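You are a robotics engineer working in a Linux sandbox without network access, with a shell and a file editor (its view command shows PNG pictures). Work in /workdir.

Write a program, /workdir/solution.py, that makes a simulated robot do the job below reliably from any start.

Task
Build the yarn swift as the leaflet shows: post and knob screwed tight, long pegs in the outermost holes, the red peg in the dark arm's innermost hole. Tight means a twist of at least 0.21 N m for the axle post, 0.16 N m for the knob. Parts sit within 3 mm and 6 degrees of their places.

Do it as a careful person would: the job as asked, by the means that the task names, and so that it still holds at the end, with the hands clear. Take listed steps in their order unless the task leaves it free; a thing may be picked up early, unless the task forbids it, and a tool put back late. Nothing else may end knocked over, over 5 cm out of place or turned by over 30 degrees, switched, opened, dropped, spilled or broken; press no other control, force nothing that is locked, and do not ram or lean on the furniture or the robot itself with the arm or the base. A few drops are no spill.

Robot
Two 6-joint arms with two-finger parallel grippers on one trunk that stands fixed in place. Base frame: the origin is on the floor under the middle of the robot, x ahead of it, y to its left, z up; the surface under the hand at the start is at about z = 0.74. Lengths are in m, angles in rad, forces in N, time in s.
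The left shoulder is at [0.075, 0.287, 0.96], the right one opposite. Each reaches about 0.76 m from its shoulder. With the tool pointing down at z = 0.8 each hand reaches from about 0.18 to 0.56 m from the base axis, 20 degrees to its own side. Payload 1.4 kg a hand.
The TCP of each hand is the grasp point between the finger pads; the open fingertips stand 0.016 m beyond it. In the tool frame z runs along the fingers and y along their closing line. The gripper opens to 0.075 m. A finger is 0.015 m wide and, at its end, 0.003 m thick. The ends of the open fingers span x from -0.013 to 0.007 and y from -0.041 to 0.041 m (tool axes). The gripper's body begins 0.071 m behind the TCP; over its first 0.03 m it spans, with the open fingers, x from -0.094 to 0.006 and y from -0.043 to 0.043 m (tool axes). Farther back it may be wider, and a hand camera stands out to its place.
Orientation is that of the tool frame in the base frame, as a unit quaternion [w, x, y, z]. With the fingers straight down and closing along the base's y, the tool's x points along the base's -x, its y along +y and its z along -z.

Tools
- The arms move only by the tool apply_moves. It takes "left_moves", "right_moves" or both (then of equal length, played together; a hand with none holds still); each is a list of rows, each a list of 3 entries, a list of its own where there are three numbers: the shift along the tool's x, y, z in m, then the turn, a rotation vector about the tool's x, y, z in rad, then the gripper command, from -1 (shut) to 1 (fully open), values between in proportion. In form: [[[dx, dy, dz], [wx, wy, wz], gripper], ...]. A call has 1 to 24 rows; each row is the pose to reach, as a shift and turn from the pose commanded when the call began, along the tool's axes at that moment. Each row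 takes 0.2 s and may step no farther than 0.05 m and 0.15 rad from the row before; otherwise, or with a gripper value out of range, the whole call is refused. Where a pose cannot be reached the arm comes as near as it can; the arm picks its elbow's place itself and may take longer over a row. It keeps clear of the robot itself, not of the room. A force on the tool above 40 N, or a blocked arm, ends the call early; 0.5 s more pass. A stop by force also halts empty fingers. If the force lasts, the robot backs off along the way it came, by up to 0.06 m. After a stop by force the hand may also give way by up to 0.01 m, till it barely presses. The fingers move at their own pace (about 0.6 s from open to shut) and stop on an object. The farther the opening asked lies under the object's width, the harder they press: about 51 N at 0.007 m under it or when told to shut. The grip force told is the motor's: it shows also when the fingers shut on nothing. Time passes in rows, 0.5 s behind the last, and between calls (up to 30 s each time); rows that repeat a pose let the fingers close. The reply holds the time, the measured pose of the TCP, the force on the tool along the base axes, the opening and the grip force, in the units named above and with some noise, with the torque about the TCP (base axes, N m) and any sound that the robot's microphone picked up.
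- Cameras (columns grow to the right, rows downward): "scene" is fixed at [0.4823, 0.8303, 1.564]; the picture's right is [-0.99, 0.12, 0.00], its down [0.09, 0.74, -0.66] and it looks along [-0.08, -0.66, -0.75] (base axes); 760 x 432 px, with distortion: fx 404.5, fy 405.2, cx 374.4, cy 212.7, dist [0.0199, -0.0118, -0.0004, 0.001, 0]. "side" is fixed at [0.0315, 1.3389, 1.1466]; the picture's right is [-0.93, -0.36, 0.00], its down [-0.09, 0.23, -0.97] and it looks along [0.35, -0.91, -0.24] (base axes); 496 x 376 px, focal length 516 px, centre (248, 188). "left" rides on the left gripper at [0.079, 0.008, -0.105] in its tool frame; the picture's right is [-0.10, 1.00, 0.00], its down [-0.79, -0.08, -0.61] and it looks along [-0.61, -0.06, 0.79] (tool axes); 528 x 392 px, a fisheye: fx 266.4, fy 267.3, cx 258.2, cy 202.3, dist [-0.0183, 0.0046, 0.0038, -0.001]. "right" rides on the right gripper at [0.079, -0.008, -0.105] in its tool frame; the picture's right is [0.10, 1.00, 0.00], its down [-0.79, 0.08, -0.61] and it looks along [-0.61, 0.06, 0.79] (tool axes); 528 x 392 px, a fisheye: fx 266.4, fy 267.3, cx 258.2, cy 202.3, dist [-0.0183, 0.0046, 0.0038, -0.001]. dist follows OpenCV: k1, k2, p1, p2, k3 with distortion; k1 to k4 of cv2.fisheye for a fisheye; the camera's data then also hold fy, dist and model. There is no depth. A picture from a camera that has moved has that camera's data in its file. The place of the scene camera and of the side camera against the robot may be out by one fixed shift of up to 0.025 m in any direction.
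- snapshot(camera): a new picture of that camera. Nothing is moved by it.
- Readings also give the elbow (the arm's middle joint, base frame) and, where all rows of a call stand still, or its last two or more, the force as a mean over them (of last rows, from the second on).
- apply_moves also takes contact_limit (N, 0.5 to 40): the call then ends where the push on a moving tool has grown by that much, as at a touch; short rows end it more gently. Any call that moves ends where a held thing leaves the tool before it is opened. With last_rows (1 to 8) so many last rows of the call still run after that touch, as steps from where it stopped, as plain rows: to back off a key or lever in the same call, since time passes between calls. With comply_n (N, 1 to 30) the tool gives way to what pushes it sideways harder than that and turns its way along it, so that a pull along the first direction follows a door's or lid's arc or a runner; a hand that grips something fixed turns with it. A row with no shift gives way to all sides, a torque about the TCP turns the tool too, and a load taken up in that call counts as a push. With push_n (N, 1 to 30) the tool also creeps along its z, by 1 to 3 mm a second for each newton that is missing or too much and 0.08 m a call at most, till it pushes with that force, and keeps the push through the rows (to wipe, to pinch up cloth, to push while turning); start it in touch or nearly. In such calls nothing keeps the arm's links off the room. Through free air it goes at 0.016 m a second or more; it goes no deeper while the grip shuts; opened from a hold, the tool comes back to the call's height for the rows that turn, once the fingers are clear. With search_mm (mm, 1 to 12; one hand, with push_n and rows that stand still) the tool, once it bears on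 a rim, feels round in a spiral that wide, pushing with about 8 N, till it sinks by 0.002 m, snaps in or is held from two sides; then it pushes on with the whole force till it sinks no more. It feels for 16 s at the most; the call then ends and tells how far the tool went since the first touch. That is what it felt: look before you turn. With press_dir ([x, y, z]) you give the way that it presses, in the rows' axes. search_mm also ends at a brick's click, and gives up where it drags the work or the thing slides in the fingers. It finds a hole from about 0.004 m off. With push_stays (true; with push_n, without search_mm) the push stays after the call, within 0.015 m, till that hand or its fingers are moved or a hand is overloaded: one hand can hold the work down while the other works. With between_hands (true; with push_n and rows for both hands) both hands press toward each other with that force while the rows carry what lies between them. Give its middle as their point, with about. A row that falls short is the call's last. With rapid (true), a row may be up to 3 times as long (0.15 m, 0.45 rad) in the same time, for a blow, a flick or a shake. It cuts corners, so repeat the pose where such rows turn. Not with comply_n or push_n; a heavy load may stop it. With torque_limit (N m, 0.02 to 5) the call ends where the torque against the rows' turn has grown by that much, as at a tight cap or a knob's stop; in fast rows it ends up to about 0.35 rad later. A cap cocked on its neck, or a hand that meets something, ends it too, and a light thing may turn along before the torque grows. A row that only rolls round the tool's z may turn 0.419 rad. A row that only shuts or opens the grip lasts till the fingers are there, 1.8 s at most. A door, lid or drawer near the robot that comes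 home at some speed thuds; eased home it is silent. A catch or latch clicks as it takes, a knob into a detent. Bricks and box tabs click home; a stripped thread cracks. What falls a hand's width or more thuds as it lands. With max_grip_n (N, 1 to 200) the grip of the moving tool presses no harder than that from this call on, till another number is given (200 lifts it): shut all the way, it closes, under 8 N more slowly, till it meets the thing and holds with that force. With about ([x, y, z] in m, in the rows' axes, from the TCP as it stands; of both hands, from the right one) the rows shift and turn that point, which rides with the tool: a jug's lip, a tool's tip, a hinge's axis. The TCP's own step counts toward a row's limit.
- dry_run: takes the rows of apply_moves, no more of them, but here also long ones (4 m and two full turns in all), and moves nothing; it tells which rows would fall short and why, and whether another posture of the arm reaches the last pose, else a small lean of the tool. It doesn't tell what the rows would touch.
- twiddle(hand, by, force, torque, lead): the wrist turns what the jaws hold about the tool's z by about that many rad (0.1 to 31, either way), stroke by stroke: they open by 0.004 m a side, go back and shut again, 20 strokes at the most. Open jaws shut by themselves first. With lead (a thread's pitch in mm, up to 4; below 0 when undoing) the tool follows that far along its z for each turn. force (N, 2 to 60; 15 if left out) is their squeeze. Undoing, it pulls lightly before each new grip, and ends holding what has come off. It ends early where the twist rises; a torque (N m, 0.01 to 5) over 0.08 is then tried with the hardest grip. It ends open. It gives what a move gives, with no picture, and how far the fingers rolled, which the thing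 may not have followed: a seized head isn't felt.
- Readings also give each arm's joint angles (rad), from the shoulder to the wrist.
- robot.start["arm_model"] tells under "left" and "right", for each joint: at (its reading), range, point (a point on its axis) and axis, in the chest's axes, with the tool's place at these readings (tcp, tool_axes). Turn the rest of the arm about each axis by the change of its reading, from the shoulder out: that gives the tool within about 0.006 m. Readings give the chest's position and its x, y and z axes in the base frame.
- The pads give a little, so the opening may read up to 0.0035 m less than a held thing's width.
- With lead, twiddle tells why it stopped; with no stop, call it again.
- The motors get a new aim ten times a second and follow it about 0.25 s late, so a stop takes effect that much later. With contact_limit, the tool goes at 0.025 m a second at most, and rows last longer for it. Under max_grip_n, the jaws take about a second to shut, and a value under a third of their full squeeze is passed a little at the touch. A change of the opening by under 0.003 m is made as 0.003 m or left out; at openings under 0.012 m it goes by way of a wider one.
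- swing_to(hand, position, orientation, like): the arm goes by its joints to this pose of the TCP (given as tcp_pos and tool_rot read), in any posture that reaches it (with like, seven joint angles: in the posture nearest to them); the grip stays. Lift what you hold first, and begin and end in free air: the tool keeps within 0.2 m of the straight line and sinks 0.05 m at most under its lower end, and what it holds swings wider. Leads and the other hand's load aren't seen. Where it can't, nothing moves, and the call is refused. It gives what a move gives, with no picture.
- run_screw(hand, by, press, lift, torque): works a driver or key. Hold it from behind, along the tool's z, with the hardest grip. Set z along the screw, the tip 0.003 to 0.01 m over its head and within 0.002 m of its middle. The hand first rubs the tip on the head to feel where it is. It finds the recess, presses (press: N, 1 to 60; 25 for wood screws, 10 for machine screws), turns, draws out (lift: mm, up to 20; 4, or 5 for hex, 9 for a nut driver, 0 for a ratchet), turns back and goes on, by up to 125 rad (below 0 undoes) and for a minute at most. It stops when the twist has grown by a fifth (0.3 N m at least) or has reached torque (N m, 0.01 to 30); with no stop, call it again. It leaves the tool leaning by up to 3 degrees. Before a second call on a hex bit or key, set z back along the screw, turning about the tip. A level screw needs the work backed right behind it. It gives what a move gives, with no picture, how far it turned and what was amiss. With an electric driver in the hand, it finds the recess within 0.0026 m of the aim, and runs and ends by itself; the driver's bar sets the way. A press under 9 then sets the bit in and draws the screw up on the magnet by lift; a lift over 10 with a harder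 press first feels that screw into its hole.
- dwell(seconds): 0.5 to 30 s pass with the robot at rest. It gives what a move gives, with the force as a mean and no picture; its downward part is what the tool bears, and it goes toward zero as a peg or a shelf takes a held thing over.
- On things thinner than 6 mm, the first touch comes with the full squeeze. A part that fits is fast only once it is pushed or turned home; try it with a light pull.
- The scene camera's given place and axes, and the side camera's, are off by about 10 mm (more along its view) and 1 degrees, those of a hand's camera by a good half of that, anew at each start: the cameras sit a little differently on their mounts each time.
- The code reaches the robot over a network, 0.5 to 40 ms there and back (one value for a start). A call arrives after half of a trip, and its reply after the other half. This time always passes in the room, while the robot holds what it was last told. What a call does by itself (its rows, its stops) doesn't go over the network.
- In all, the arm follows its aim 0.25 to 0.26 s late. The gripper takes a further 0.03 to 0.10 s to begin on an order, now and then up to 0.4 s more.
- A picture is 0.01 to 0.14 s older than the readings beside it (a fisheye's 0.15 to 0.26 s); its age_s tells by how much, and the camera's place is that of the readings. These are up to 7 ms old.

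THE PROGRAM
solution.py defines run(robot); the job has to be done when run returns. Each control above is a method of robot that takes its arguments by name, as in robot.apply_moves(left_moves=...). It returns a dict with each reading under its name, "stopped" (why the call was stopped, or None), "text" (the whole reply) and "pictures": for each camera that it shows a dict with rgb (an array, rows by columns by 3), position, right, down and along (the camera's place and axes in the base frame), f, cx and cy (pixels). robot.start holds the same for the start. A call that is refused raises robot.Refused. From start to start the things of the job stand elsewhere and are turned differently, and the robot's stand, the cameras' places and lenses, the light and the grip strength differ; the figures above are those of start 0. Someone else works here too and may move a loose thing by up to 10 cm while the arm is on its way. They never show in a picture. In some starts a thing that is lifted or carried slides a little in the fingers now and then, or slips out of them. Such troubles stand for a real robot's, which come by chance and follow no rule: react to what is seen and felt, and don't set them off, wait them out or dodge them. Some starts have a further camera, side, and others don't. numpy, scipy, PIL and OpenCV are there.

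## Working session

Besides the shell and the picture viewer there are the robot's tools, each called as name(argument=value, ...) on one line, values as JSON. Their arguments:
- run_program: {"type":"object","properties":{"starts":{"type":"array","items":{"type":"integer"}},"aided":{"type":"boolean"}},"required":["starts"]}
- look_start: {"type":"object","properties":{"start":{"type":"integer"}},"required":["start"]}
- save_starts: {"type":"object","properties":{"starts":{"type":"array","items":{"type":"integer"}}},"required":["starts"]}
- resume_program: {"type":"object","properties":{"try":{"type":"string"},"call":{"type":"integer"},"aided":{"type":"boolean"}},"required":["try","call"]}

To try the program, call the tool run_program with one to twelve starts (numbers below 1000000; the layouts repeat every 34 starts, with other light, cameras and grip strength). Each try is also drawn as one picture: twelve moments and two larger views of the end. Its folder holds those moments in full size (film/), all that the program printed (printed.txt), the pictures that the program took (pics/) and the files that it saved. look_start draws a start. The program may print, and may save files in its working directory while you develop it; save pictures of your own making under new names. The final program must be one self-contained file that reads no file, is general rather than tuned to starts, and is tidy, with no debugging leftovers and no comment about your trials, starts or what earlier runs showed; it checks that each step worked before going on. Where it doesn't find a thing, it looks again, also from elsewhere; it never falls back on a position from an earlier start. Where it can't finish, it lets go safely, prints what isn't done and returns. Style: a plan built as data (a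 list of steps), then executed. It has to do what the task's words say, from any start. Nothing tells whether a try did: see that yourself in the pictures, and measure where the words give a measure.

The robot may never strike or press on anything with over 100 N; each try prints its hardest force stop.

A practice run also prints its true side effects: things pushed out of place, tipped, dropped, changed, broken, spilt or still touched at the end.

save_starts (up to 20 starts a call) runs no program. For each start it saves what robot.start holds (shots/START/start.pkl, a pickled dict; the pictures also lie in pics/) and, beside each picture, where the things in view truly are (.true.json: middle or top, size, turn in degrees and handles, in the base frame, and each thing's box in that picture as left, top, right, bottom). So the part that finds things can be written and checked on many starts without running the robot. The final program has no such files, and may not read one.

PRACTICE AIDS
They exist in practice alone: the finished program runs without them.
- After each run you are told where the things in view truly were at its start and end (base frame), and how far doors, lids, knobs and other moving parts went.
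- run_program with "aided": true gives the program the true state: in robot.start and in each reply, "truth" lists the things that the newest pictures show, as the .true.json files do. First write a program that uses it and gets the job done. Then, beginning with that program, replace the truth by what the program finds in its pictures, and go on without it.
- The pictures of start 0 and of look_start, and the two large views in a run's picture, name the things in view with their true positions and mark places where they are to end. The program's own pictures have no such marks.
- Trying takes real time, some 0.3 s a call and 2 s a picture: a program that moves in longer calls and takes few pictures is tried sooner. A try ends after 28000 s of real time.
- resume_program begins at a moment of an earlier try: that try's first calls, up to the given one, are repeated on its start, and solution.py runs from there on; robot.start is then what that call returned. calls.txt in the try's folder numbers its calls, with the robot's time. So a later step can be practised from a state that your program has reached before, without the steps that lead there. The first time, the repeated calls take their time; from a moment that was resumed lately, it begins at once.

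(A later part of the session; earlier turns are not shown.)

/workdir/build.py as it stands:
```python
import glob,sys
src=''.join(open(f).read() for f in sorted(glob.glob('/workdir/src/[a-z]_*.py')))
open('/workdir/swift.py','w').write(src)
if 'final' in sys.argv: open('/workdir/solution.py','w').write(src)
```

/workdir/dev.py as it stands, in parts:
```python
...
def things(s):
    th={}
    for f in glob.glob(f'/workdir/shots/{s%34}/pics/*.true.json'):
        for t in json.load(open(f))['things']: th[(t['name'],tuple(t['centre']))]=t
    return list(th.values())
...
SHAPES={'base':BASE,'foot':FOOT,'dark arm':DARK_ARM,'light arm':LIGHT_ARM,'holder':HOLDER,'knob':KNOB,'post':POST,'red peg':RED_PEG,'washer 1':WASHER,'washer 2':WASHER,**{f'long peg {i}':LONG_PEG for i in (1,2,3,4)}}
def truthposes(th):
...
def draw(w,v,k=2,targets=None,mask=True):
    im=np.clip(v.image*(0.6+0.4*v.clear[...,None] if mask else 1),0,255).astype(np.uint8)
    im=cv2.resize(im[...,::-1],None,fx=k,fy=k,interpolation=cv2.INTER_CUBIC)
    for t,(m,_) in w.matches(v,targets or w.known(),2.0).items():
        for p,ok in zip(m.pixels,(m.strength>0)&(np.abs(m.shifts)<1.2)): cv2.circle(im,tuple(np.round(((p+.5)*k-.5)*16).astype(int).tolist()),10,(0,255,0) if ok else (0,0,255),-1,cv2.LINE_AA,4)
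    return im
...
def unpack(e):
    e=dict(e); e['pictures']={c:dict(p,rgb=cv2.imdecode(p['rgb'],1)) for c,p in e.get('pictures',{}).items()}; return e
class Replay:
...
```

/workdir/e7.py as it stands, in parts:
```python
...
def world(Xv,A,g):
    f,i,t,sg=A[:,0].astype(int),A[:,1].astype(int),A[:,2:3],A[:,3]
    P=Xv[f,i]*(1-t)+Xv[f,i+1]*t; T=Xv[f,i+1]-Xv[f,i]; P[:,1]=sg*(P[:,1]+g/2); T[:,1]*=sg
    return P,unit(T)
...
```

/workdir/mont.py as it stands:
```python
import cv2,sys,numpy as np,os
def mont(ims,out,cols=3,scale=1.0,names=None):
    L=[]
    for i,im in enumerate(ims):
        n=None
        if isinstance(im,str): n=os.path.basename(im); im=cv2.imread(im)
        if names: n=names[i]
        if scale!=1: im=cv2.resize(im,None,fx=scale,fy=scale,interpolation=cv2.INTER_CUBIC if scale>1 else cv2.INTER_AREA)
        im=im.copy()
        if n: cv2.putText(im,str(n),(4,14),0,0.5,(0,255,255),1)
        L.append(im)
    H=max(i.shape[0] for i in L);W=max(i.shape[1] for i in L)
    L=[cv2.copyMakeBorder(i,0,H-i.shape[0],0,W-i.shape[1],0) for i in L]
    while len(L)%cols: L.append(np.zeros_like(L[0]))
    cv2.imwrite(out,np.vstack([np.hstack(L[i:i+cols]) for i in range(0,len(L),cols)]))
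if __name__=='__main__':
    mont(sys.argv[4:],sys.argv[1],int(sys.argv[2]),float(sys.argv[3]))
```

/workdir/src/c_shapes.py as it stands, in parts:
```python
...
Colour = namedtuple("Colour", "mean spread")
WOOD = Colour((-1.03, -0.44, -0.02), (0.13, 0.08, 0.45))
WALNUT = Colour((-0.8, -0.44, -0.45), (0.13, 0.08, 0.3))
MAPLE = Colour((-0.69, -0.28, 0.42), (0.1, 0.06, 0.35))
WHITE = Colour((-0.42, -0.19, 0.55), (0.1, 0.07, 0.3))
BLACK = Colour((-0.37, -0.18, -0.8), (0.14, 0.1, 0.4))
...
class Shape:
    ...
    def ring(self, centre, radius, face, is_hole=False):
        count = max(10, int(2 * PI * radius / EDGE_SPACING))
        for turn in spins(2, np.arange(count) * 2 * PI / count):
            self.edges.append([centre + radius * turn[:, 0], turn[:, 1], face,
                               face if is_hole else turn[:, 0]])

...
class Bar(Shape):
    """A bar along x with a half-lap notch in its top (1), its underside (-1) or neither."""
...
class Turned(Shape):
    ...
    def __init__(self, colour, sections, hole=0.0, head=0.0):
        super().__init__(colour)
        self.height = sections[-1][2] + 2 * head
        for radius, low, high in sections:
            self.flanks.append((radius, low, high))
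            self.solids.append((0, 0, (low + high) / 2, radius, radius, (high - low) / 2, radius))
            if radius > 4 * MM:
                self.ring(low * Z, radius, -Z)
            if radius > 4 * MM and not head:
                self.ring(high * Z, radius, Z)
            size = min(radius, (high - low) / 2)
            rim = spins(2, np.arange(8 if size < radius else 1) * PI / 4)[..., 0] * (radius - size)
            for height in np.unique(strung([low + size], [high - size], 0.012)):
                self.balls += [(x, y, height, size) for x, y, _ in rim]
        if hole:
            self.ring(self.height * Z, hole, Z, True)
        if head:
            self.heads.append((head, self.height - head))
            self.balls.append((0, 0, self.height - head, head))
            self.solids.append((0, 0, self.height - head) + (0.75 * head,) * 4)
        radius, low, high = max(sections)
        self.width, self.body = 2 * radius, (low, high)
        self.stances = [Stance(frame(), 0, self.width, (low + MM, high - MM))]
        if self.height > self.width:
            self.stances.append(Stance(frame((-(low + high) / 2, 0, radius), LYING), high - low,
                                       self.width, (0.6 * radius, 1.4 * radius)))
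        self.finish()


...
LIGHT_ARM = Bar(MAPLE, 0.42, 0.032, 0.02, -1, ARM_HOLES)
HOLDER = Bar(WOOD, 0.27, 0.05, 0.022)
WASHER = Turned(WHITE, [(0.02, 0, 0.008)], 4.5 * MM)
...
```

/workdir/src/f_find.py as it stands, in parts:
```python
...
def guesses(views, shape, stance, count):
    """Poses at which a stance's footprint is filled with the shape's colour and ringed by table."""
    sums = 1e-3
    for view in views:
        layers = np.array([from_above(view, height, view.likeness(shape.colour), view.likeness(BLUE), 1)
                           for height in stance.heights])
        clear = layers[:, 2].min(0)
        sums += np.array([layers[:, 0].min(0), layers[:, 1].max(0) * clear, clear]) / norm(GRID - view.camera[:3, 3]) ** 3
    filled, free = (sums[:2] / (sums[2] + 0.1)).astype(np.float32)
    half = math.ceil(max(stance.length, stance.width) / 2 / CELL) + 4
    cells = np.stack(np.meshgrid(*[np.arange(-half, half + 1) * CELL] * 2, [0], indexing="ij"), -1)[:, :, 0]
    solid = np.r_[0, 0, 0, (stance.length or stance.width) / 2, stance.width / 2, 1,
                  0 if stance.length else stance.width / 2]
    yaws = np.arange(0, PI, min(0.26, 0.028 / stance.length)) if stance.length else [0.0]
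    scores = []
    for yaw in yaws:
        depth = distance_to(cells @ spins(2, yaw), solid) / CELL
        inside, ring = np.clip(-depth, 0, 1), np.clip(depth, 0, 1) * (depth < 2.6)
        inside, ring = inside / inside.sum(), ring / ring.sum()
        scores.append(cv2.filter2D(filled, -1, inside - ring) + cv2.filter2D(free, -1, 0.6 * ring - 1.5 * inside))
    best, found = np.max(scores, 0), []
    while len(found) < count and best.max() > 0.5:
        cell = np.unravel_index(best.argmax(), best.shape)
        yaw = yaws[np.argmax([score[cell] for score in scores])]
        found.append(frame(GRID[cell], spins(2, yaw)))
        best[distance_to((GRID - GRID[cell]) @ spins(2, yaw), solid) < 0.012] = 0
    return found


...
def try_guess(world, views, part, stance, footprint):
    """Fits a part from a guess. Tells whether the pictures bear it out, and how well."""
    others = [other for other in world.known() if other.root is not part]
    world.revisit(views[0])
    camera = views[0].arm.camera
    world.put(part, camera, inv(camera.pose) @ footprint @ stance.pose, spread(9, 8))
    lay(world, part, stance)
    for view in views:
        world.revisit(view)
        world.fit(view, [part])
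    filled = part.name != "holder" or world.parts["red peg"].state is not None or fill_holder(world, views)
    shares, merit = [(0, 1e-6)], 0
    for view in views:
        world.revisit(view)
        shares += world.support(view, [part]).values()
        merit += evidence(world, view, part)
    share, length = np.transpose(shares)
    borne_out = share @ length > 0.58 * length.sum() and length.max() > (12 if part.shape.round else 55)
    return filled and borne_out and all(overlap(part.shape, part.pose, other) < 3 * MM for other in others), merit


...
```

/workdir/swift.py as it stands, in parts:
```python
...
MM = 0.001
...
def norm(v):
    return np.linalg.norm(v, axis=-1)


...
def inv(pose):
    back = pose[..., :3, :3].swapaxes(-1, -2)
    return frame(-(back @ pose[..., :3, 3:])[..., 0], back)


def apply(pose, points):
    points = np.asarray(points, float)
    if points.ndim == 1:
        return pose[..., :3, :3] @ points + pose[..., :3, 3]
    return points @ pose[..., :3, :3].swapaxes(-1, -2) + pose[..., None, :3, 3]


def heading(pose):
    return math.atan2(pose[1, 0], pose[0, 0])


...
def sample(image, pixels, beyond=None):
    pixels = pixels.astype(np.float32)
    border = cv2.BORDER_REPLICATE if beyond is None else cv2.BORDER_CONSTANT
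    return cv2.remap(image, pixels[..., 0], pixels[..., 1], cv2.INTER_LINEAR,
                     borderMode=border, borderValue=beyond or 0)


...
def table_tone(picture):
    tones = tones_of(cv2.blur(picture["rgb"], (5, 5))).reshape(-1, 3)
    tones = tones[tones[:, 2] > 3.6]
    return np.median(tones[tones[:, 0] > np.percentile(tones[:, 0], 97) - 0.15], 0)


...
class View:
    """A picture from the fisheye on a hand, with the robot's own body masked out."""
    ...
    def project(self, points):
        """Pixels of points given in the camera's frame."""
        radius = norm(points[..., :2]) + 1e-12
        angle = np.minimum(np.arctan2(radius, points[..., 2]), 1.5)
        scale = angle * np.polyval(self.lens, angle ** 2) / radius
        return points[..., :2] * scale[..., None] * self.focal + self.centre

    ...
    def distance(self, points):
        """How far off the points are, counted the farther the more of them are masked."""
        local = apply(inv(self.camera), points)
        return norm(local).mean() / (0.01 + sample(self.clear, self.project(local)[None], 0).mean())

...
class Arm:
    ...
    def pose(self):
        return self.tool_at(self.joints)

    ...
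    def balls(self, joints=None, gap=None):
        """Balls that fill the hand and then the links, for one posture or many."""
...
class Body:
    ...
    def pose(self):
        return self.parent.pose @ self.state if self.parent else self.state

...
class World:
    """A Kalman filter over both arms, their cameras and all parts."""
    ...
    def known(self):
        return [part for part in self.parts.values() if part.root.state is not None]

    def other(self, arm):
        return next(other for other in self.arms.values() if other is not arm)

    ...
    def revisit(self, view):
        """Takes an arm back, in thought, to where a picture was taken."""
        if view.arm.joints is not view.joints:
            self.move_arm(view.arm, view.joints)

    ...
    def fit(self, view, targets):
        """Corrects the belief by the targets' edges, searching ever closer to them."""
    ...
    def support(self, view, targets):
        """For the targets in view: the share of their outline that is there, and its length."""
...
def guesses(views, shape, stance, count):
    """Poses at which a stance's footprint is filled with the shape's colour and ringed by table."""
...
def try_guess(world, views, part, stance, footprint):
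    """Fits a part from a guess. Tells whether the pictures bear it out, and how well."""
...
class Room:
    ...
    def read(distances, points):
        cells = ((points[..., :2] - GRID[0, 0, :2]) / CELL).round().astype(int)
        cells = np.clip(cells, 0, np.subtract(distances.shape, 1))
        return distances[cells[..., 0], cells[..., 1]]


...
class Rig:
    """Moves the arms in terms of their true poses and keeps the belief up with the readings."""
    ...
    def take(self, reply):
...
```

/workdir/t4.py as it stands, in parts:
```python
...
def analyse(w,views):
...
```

View /workdir/start0/pics/000_scene.png

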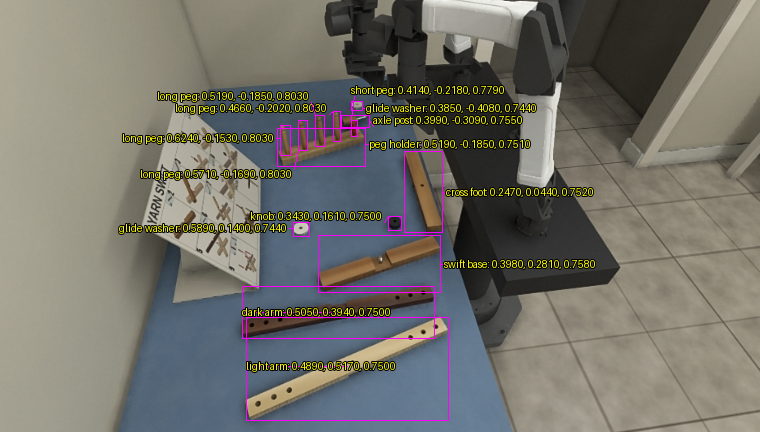

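View /workdir/v/leaf.png

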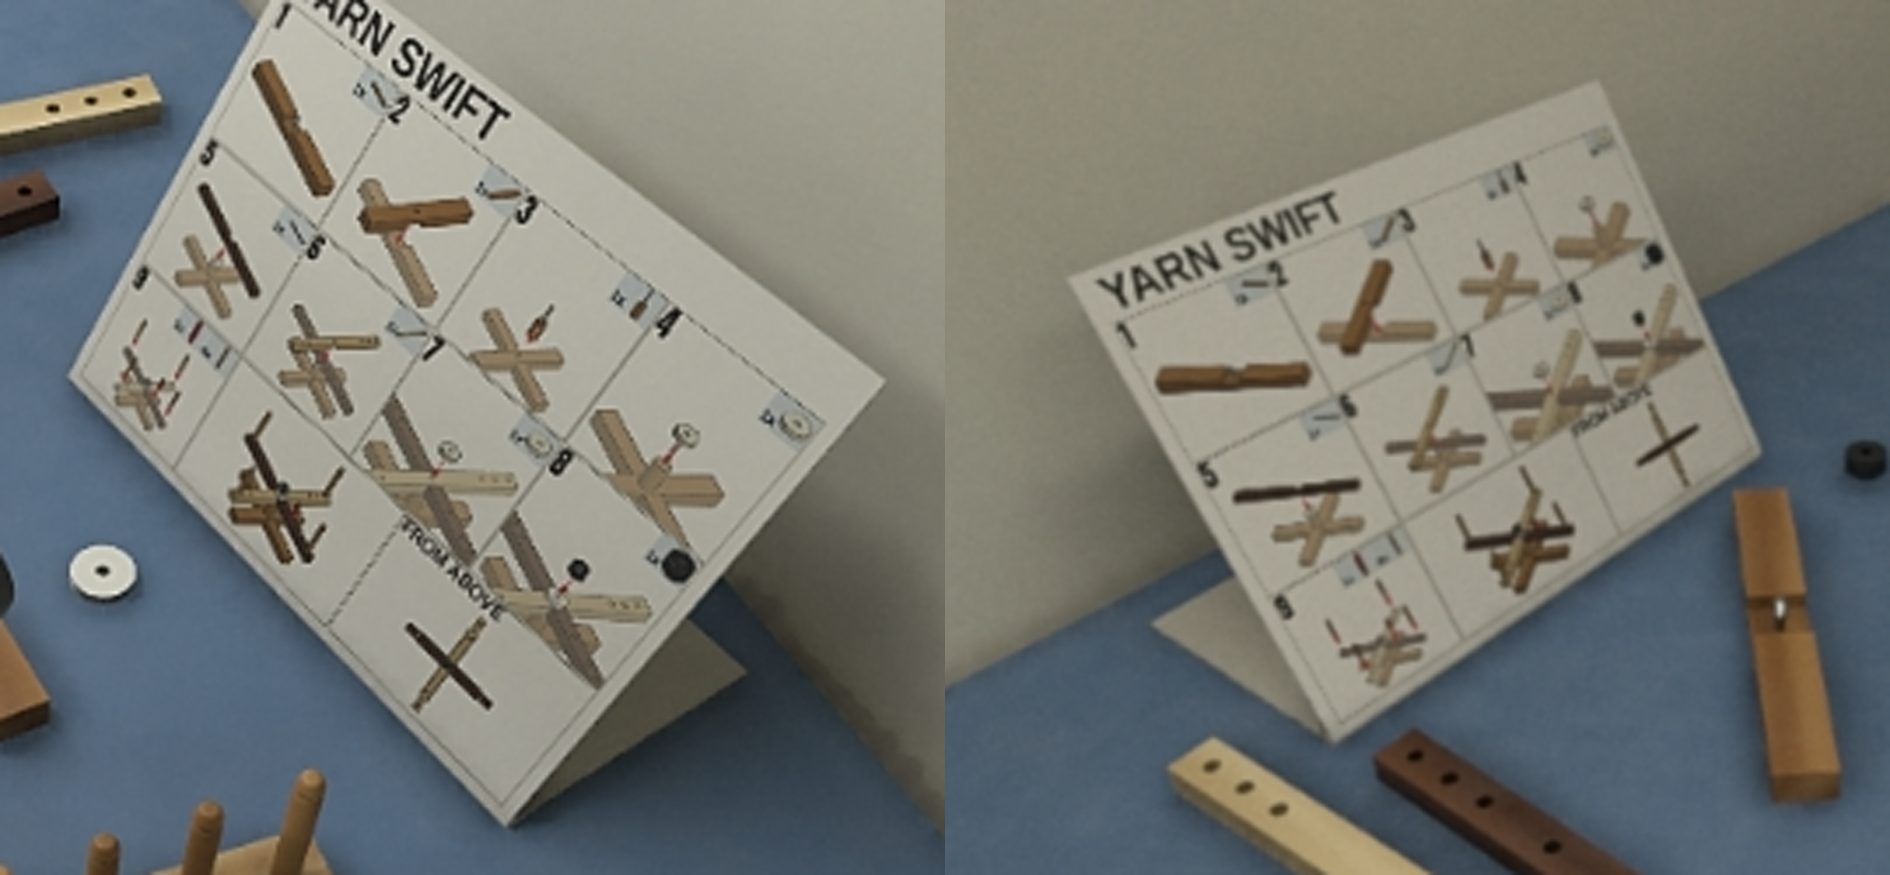

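```bash
cd /workdir && export OMP_NUM_THREADS=1 OPENBLAS_NUM_THREADS=1 && mkdir -p bak && cp -r src bak/src1 && cat > t6.py <<'E'
from dev import *
import swift
exec(open('t4.py').read().split('for run in')[0])
for arg in sys.argv[1:]:
    s,name=arg.split(':'); s=int(s); run=f'runs/009_start{s}'; R=Replay(run); TP=truthposes(things(s)); w=World(SHAPES); views=[]
    rig=Rig(R,w)
    for a in w.arms.values(): a.table_tone=table_tone(R.start['pictures'][a.name])
    for n,k,e in R.log[1:]:
        if n=='snapshot': a=w.arms[k['camera']]; views.append(View(unpack(e)['pictures'][a.name],a,w.other(a)))
        elif 'refused' not in e: rig.take(e)
    analyse(w,views); part=w.parts[name]; shape=part.shape
    print(s,name,'true',[T[:3,3] for n,T in TP.items() if SHAPES[n] is shape])
    for stance in shape.stances[::-1]:
        for f in guesses(views,shape,stance,6): print('  guess',f[:3,3],heading(f))
    T=[T for n,T in TP.items() if SHAPES[n] is shape and not any(norm(p.pose[:3,3]-T[:3,3])<.02 for p in w.known())][0]
    spots=apply(T,shape.balls[:,:3]); near=sorted(views,key=lambda v:v.distance(spots))[:3]
    print('  try truth',try_guess(w,near,part,shape.stances[-1],T@inv(shape.stances[-1].pose)),part.pose[:3,3])
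    ims=[]
    for v in near:
        w.revisit(v); print('   ',w.support(v,[part]).values(),[v.tones[int(p[1]),int(p[0])] for p in np.clip(v.project(apply(inv(v.camera),apply(part.pose,shape.balls[:3,:3]))),0,[527,391])])
        im=draw(w,v,3,[part]); c=np.clip(v.project(apply(inv(v.camera),part.pose[:3,3])),[70,70],[457,321]).astype(int)*3; ims.append(im[c[1]-200:c[1]+200,c[0]-200:c[0]+200])
    mont(ims,f'v/m{s}.png',3)
E
python3 t6.py 0:holder 6:knob 11:knob 28:knob "16:washer 2" "21:light arm"; python3 mont.py v/a.png 2 0.7 v/m0.png v/m6.png v/m11.png v/m28.png v/m16.png v/m21.png
```

```text
0 holder true [array([ 0.519, -0.185,  0.74 ])]
  guess [0.25 0.03 0.74] 1.5555555555555556
  guess [0.42 0.29 0.74] 0.2074074074074074
  guess [ 0.525 -0.185  0.74 ] 0.3111111111111111
  try truth (True, np.float64(128.31439010055058)) [ 0.525 -0.182  0.74 ]
    dict_values([(np.float64(0.369879365468861), np.float64(102.62375089899432))]) [array([-0.876, -0.364,  0.226], dtype=float32), array([-0.884, -0.371,  0.171], dtype=float32), array([-0.88 , -0.364,  0.191], dtype=float32)]
    dict_values([(np.float64(0.4905426840264009), np.float64(89.47452204544801))]) [array([-0.84 , -0.359,  0.145], dtype=float32), array([-0.892, -0.383,  0.047], dtype=float32), array([-0.907, -0.391,  0.049], dtype=float32)]
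    dict_values([(np.float64(0.6474311123696048), np.float64(89.44617750874971))]) [array([-0.856, -0.369,  0.188], dtype=float32), array([-0.887, -0.38 ,  0.107], dtype=float32), array([-0.91 , -0.392,  0.137], dtype=float32)]
6 knob true [array([0.665, 0.095, 0.74 ])]
  try truth (True, np.float64(25.582548234738933)) [0.662 0.089 0.74 ]
    dict_values([(np.float64(0.673113804714224), np.float64(21.189619756863557))]) [array([-0.351, -0.158, -0.82 ], dtype=float32), array([-0.351, -0.165, -0.782], dtype=float32), array([-0.296, -0.151, -0.997], dtype=float32)]
    dict_values([(np.float64(0.6784456614865146), np.float64(20.59506527545713))]) [array([-0.34 , -0.15 , -0.812], dtype=float32), array([-0.284, -0.135, -1.064], dtype=float32), array([-0.248, -0.12 , -1.158], dtype=float32)]
    dict_values([(np.float64(0.7517376757522654), np.float64(20.29302905361743))]) [array([-0.355, -0.167, -0.75 ], dtype=float32), array([-0.31 , -0.15 , -0.844], dtype=float32), array([-0.224, -0.118, -1.066], dtype=float32)]
11 knob true [array([ 0.604, -0.212,  0.74 ])]
  guess [0.13  0.335 0.74 ] 0.0
  try truth (True, np.float64(25.716500351384425)) [ 0.615 -0.204  0.74 ]
    dict_values([(np.float64(0.6413758606657757), np.float64(25.23587489216559))]) [array([-0.36 , -0.175, -0.599], dtype=float32), array([-0.279, -0.142, -0.775], dtype=float32), array([-0.273, -0.124, -0.954], dtype=float32)]
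    dict_values([(np.float64(0.6497277837231372), np.float64(24.41092560160125))]) [array([-0.354, -0.164, -0.724], dtype=float32), array([-0.367, -0.163, -0.811], dtype=float32), array([-0.322, -0.163, -0.905], dtype=float32)]
    dict_values([(np.float64(0.6293990628973378), np.float64(21.625385574251414))]) [array([-0.341, -0.164, -0.608], dtype=float32), array([-0.293, -0.155, -0.81 ], dtype=float32), array([-0.26 , -0.151, -0.897], dtype=float32)]
28 knob true [array([ 0.675, -0.005,  0.74 ])]
  guess [ 0.665 -0.005  0.74 ] 0.0
  try truth (True, np.float64(4.201530434846729)) [ 0.669 -0.003  0.74 ]
    dict_values([(np.float64(0.6619468267953323), np.float64(20.505274029945355))]) [array([-0.352, -0.169, -1.152], dtype=float32), array([-0.382, -0.175, -0.889], dtype=float32), array([-0.352, -0.159, -0.721], dtype=float32)]
    dict_values([(np.float64(0.6445067958415877), np.float64(20.063350167622623))]) [array([-0.365, -0.168, -1.074], dtype=float32), array([-0.372, -0.157, -0.998], dtype=float32), array([-0.374, -0.173, -1.023], dtype=float32)]
    dict_values([(np.float64(0.5520182632639634), np.float64(19.83831756634054))]) [array([-0.379, -0.192, -0.701], dtype=float32), array([-0.403, -0.199, -0.741], dtype=float32), array([-0.336, -0.18 , -0.841], dtype=float32)]
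16 washer 2 true [array([ 0.5  , -0.276,  0.74 ]), array([0.709, 0.01 , 0.74 ])]
  guess [0.705 0.005 0.74 ] 0.0
  guess [ 0.495 -0.28   0.74 ] 0.0
  guess [0.83 0.39 0.74] 0.0
  guess [0.83 0.   0.74] 0.0
  guess [0.83 0.21 0.74] 0.0
  guess [0.965 0.955 0.74 ] 0.0
  try truth (True, np.float64(47.52097994679357)) [ 0.491 -0.28   0.74 ]
    dict_values([(np.float64(0.7319493934553994), np.float64(32.749547966963334))]) [array([-0.402, -0.184,  0.472], dtype=float32), array([-0.417, -0.194,  0.61 ], dtype=float32), array([-0.438, -0.201,  0.573], dtype=float32)]
    dict_values([(np.float64(0.786251329548093), np.float64(25.298320561380063))]) [array([-0.418, -0.186,  0.371], dtype=float32), array([-0.426, -0.2  ,  0.488], dtype=float32), array([-0.427, -0.197,  0.505], dtype=float32)]
    dict_values([(np.float64(0.8386713773753072), np.float64(16.971265755946813))]) [array([-0.444, -0.203,  0.557], dtype=float32), array([-0.443, -0.199,  0.553], dtype=float32), array([-0.446, -0.19 ,  0.55 ], dtype=float32)]
21 light arm true [array([0.556, 0.451, 0.74 ])]
  guess [0.565 0.445 0.74 ] 0.06666666666666667
  try truth (np.False_, np.float64(142.66052681260408)) [0.561 0.446 0.74 ]
    dict_values([(np.float64(0.3418476665887221), np.float64(156.11458051440286))]) [array([-0.728, -0.292,  0.381], dtype=float32), array([-0.705, -0.283,  0.462], dtype=float32), array([-0.714, -0.283,  0.479], dtype=float32)]
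    dict_values([(np.float64(0.2717858114300494), np.float64(106.90480681635111))]) [array([-0.725, -0.289,  0.389], dtype=float32), array([-0.702, -0.281,  0.458], dtype=float32), array([-0.712, -0.29 ,  0.472], dtype=float32)]
    dict_values([(np.float64(0.9999999999912876), np.float64(114.77759459178468))]) [array([-0.717, -0.283,  0.378], dtype=float32), array([-0.715, -0.291,  0.39 ], dtype=float32), array([-0.72 , -0.29 ,  0.421], dtype=float32)]
```

View /workdir/v/a.png

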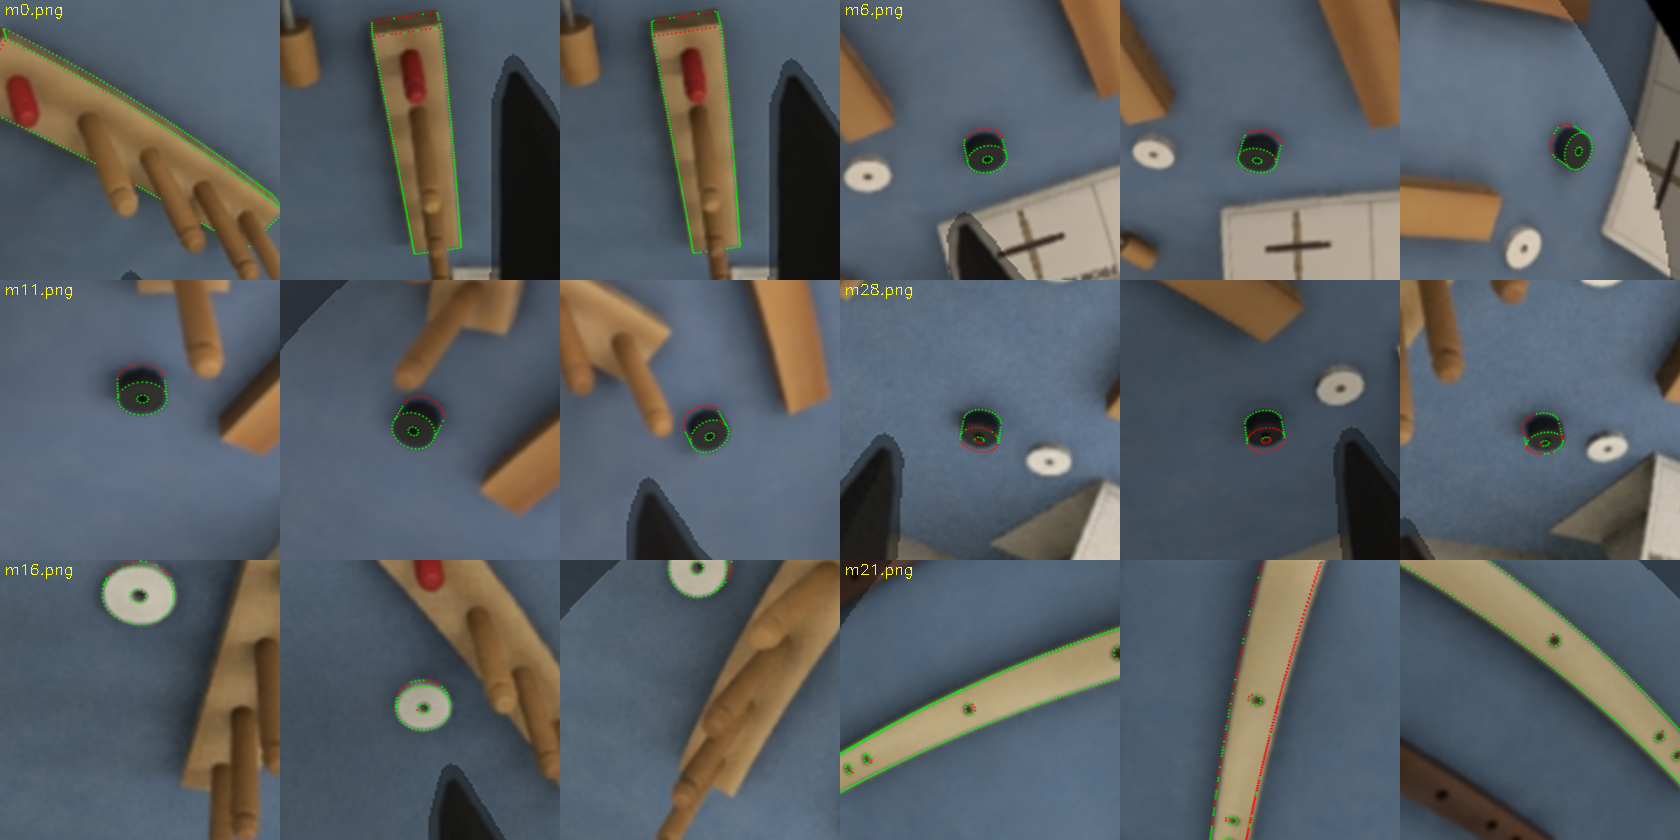

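```bash
cd /workdir && export OMP_NUM_THREADS=1 OPENBLAS_NUM_THREADS=1 && python3 - <<'E'
import re
p='src/f_find.py'; s=open(p).read()
s=s.replace("best.max() > 0.5:","best.max() > 0.3:")
s=s.replace("""        world.revisit(view)
        shares += world""","""        world.revisit(view)
        world.fit(view, [part])
        shares += world""")
open(p,'w').write(s)
p='src/c_shapes.py'; s=open(p).read()
s=s.replace("""            if radius > 4 * MM:
                self.ring(low""","""            if radius > 4 * MM and colour is not BLACK:
                self.ring(low""")
s=s.replace("HOLDER = Bar(WOOD,","HOLDER = Bar(BEECH,").replace("MAPLE = Colour","BEECH = Colour((-0.89, -0.38, 0.15), (0.12, 0.07, 0.4))\nMAPLE = Colour")
open(p,'w').write(s)
s=open('t4.py').read()
s=s.replace("    ims=[]\n","""    ims=[]
    if w.parts['dark arm'].state is not None:
        P=w.parts['dark arm']; v=min(views,key=lambda v:v.distance(apply(P.pose,P.shape.balls[:,:3]))); w.revisit(v); w.fit(v,w.known())
        g=np.stack(np.meshgrid(np.arange(-.22,.22,.00025),np.arange(-.02,.02,.00025),[.02]),-1)[:,:,0]
        cv2.imwrite(f'v/r{s}.png',np.clip(2*sample(v.image,v.project(apply(inv(v.camera)@P.pose,g)))[...,::-1],0,255).astype(np.uint8))
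""")
open('t4.py','w').write(s)
E
python3 build.py; (python3 t4.py runs/009_start{0,3,6,11,14} > v/o1 & python3 t4.py runs/009_start{16,18,21,28,31} > v/o3; wait; cat v/o1 v/o3); python3 mont.py v/a.png 1 1 v/r{0,3,6,11,14,16}.png
```

```text
0 21.1s ba3 fo3 da4 li4 ho4 re4 | ba3 fo3 da4 li4 ho4 kn3 po5 re4 wa6 wa5 | missing []
3 21.4s ba5 fo4 da816!!! li8 | ba6 fo5 da7 li7 ho3 kn4 po5 re3 wa5 wa6 | missing []
6 20.1s ba6 fo7 da6 li6 ho8 re8 | ba6 fo7 da6 li6 ho9 kn9 po12 re9 wa6 wa10 | missing []
11 22.3s ba10 fo12 da295!!! li297!!! ho12 re13 | ba10 fo11 da10 li8 ho12 kn13 po11 re12 wa10 wa10 | missing []
14 19.8s ba13 fo13 da12 li12 ho12 re13 | ba13 fo13 da12 li12 ho13 kn13 po14 re13 wa13 wa13 | missing []
16 21.5s ba7 fo8 da5 li5 ho9 re9 | ba8 fo8 da6 li6 ho9 kn9 po9 re9 wa8 wa10 | missing []
18 21.5s ba9 fo10 da7 li7 ho10 re10 | ba9 fo10 da7 li7 ho10 kn11 po8 re10 wa9 wa11 | missing []
21 25.2s ba4 fo6 da615!!! li156!!! ho5 re4 | ba5 fo8 da6 li8 ho6 kn6 po4 re5 wa4 wa6 | missing []
28 20.6s ba13 fo12 da15 li16 ho10 re10 | ba13 fo12 da15 li16 ho10 kn11 po10 re11 wa11 wa12 | missing []
31 24.5s ba9 fo9 da10 li10 ho6 re5 | ba9 fo8 da9 li10 ho6 kn5 po6 re5 wa8 wa6 | missing []
```

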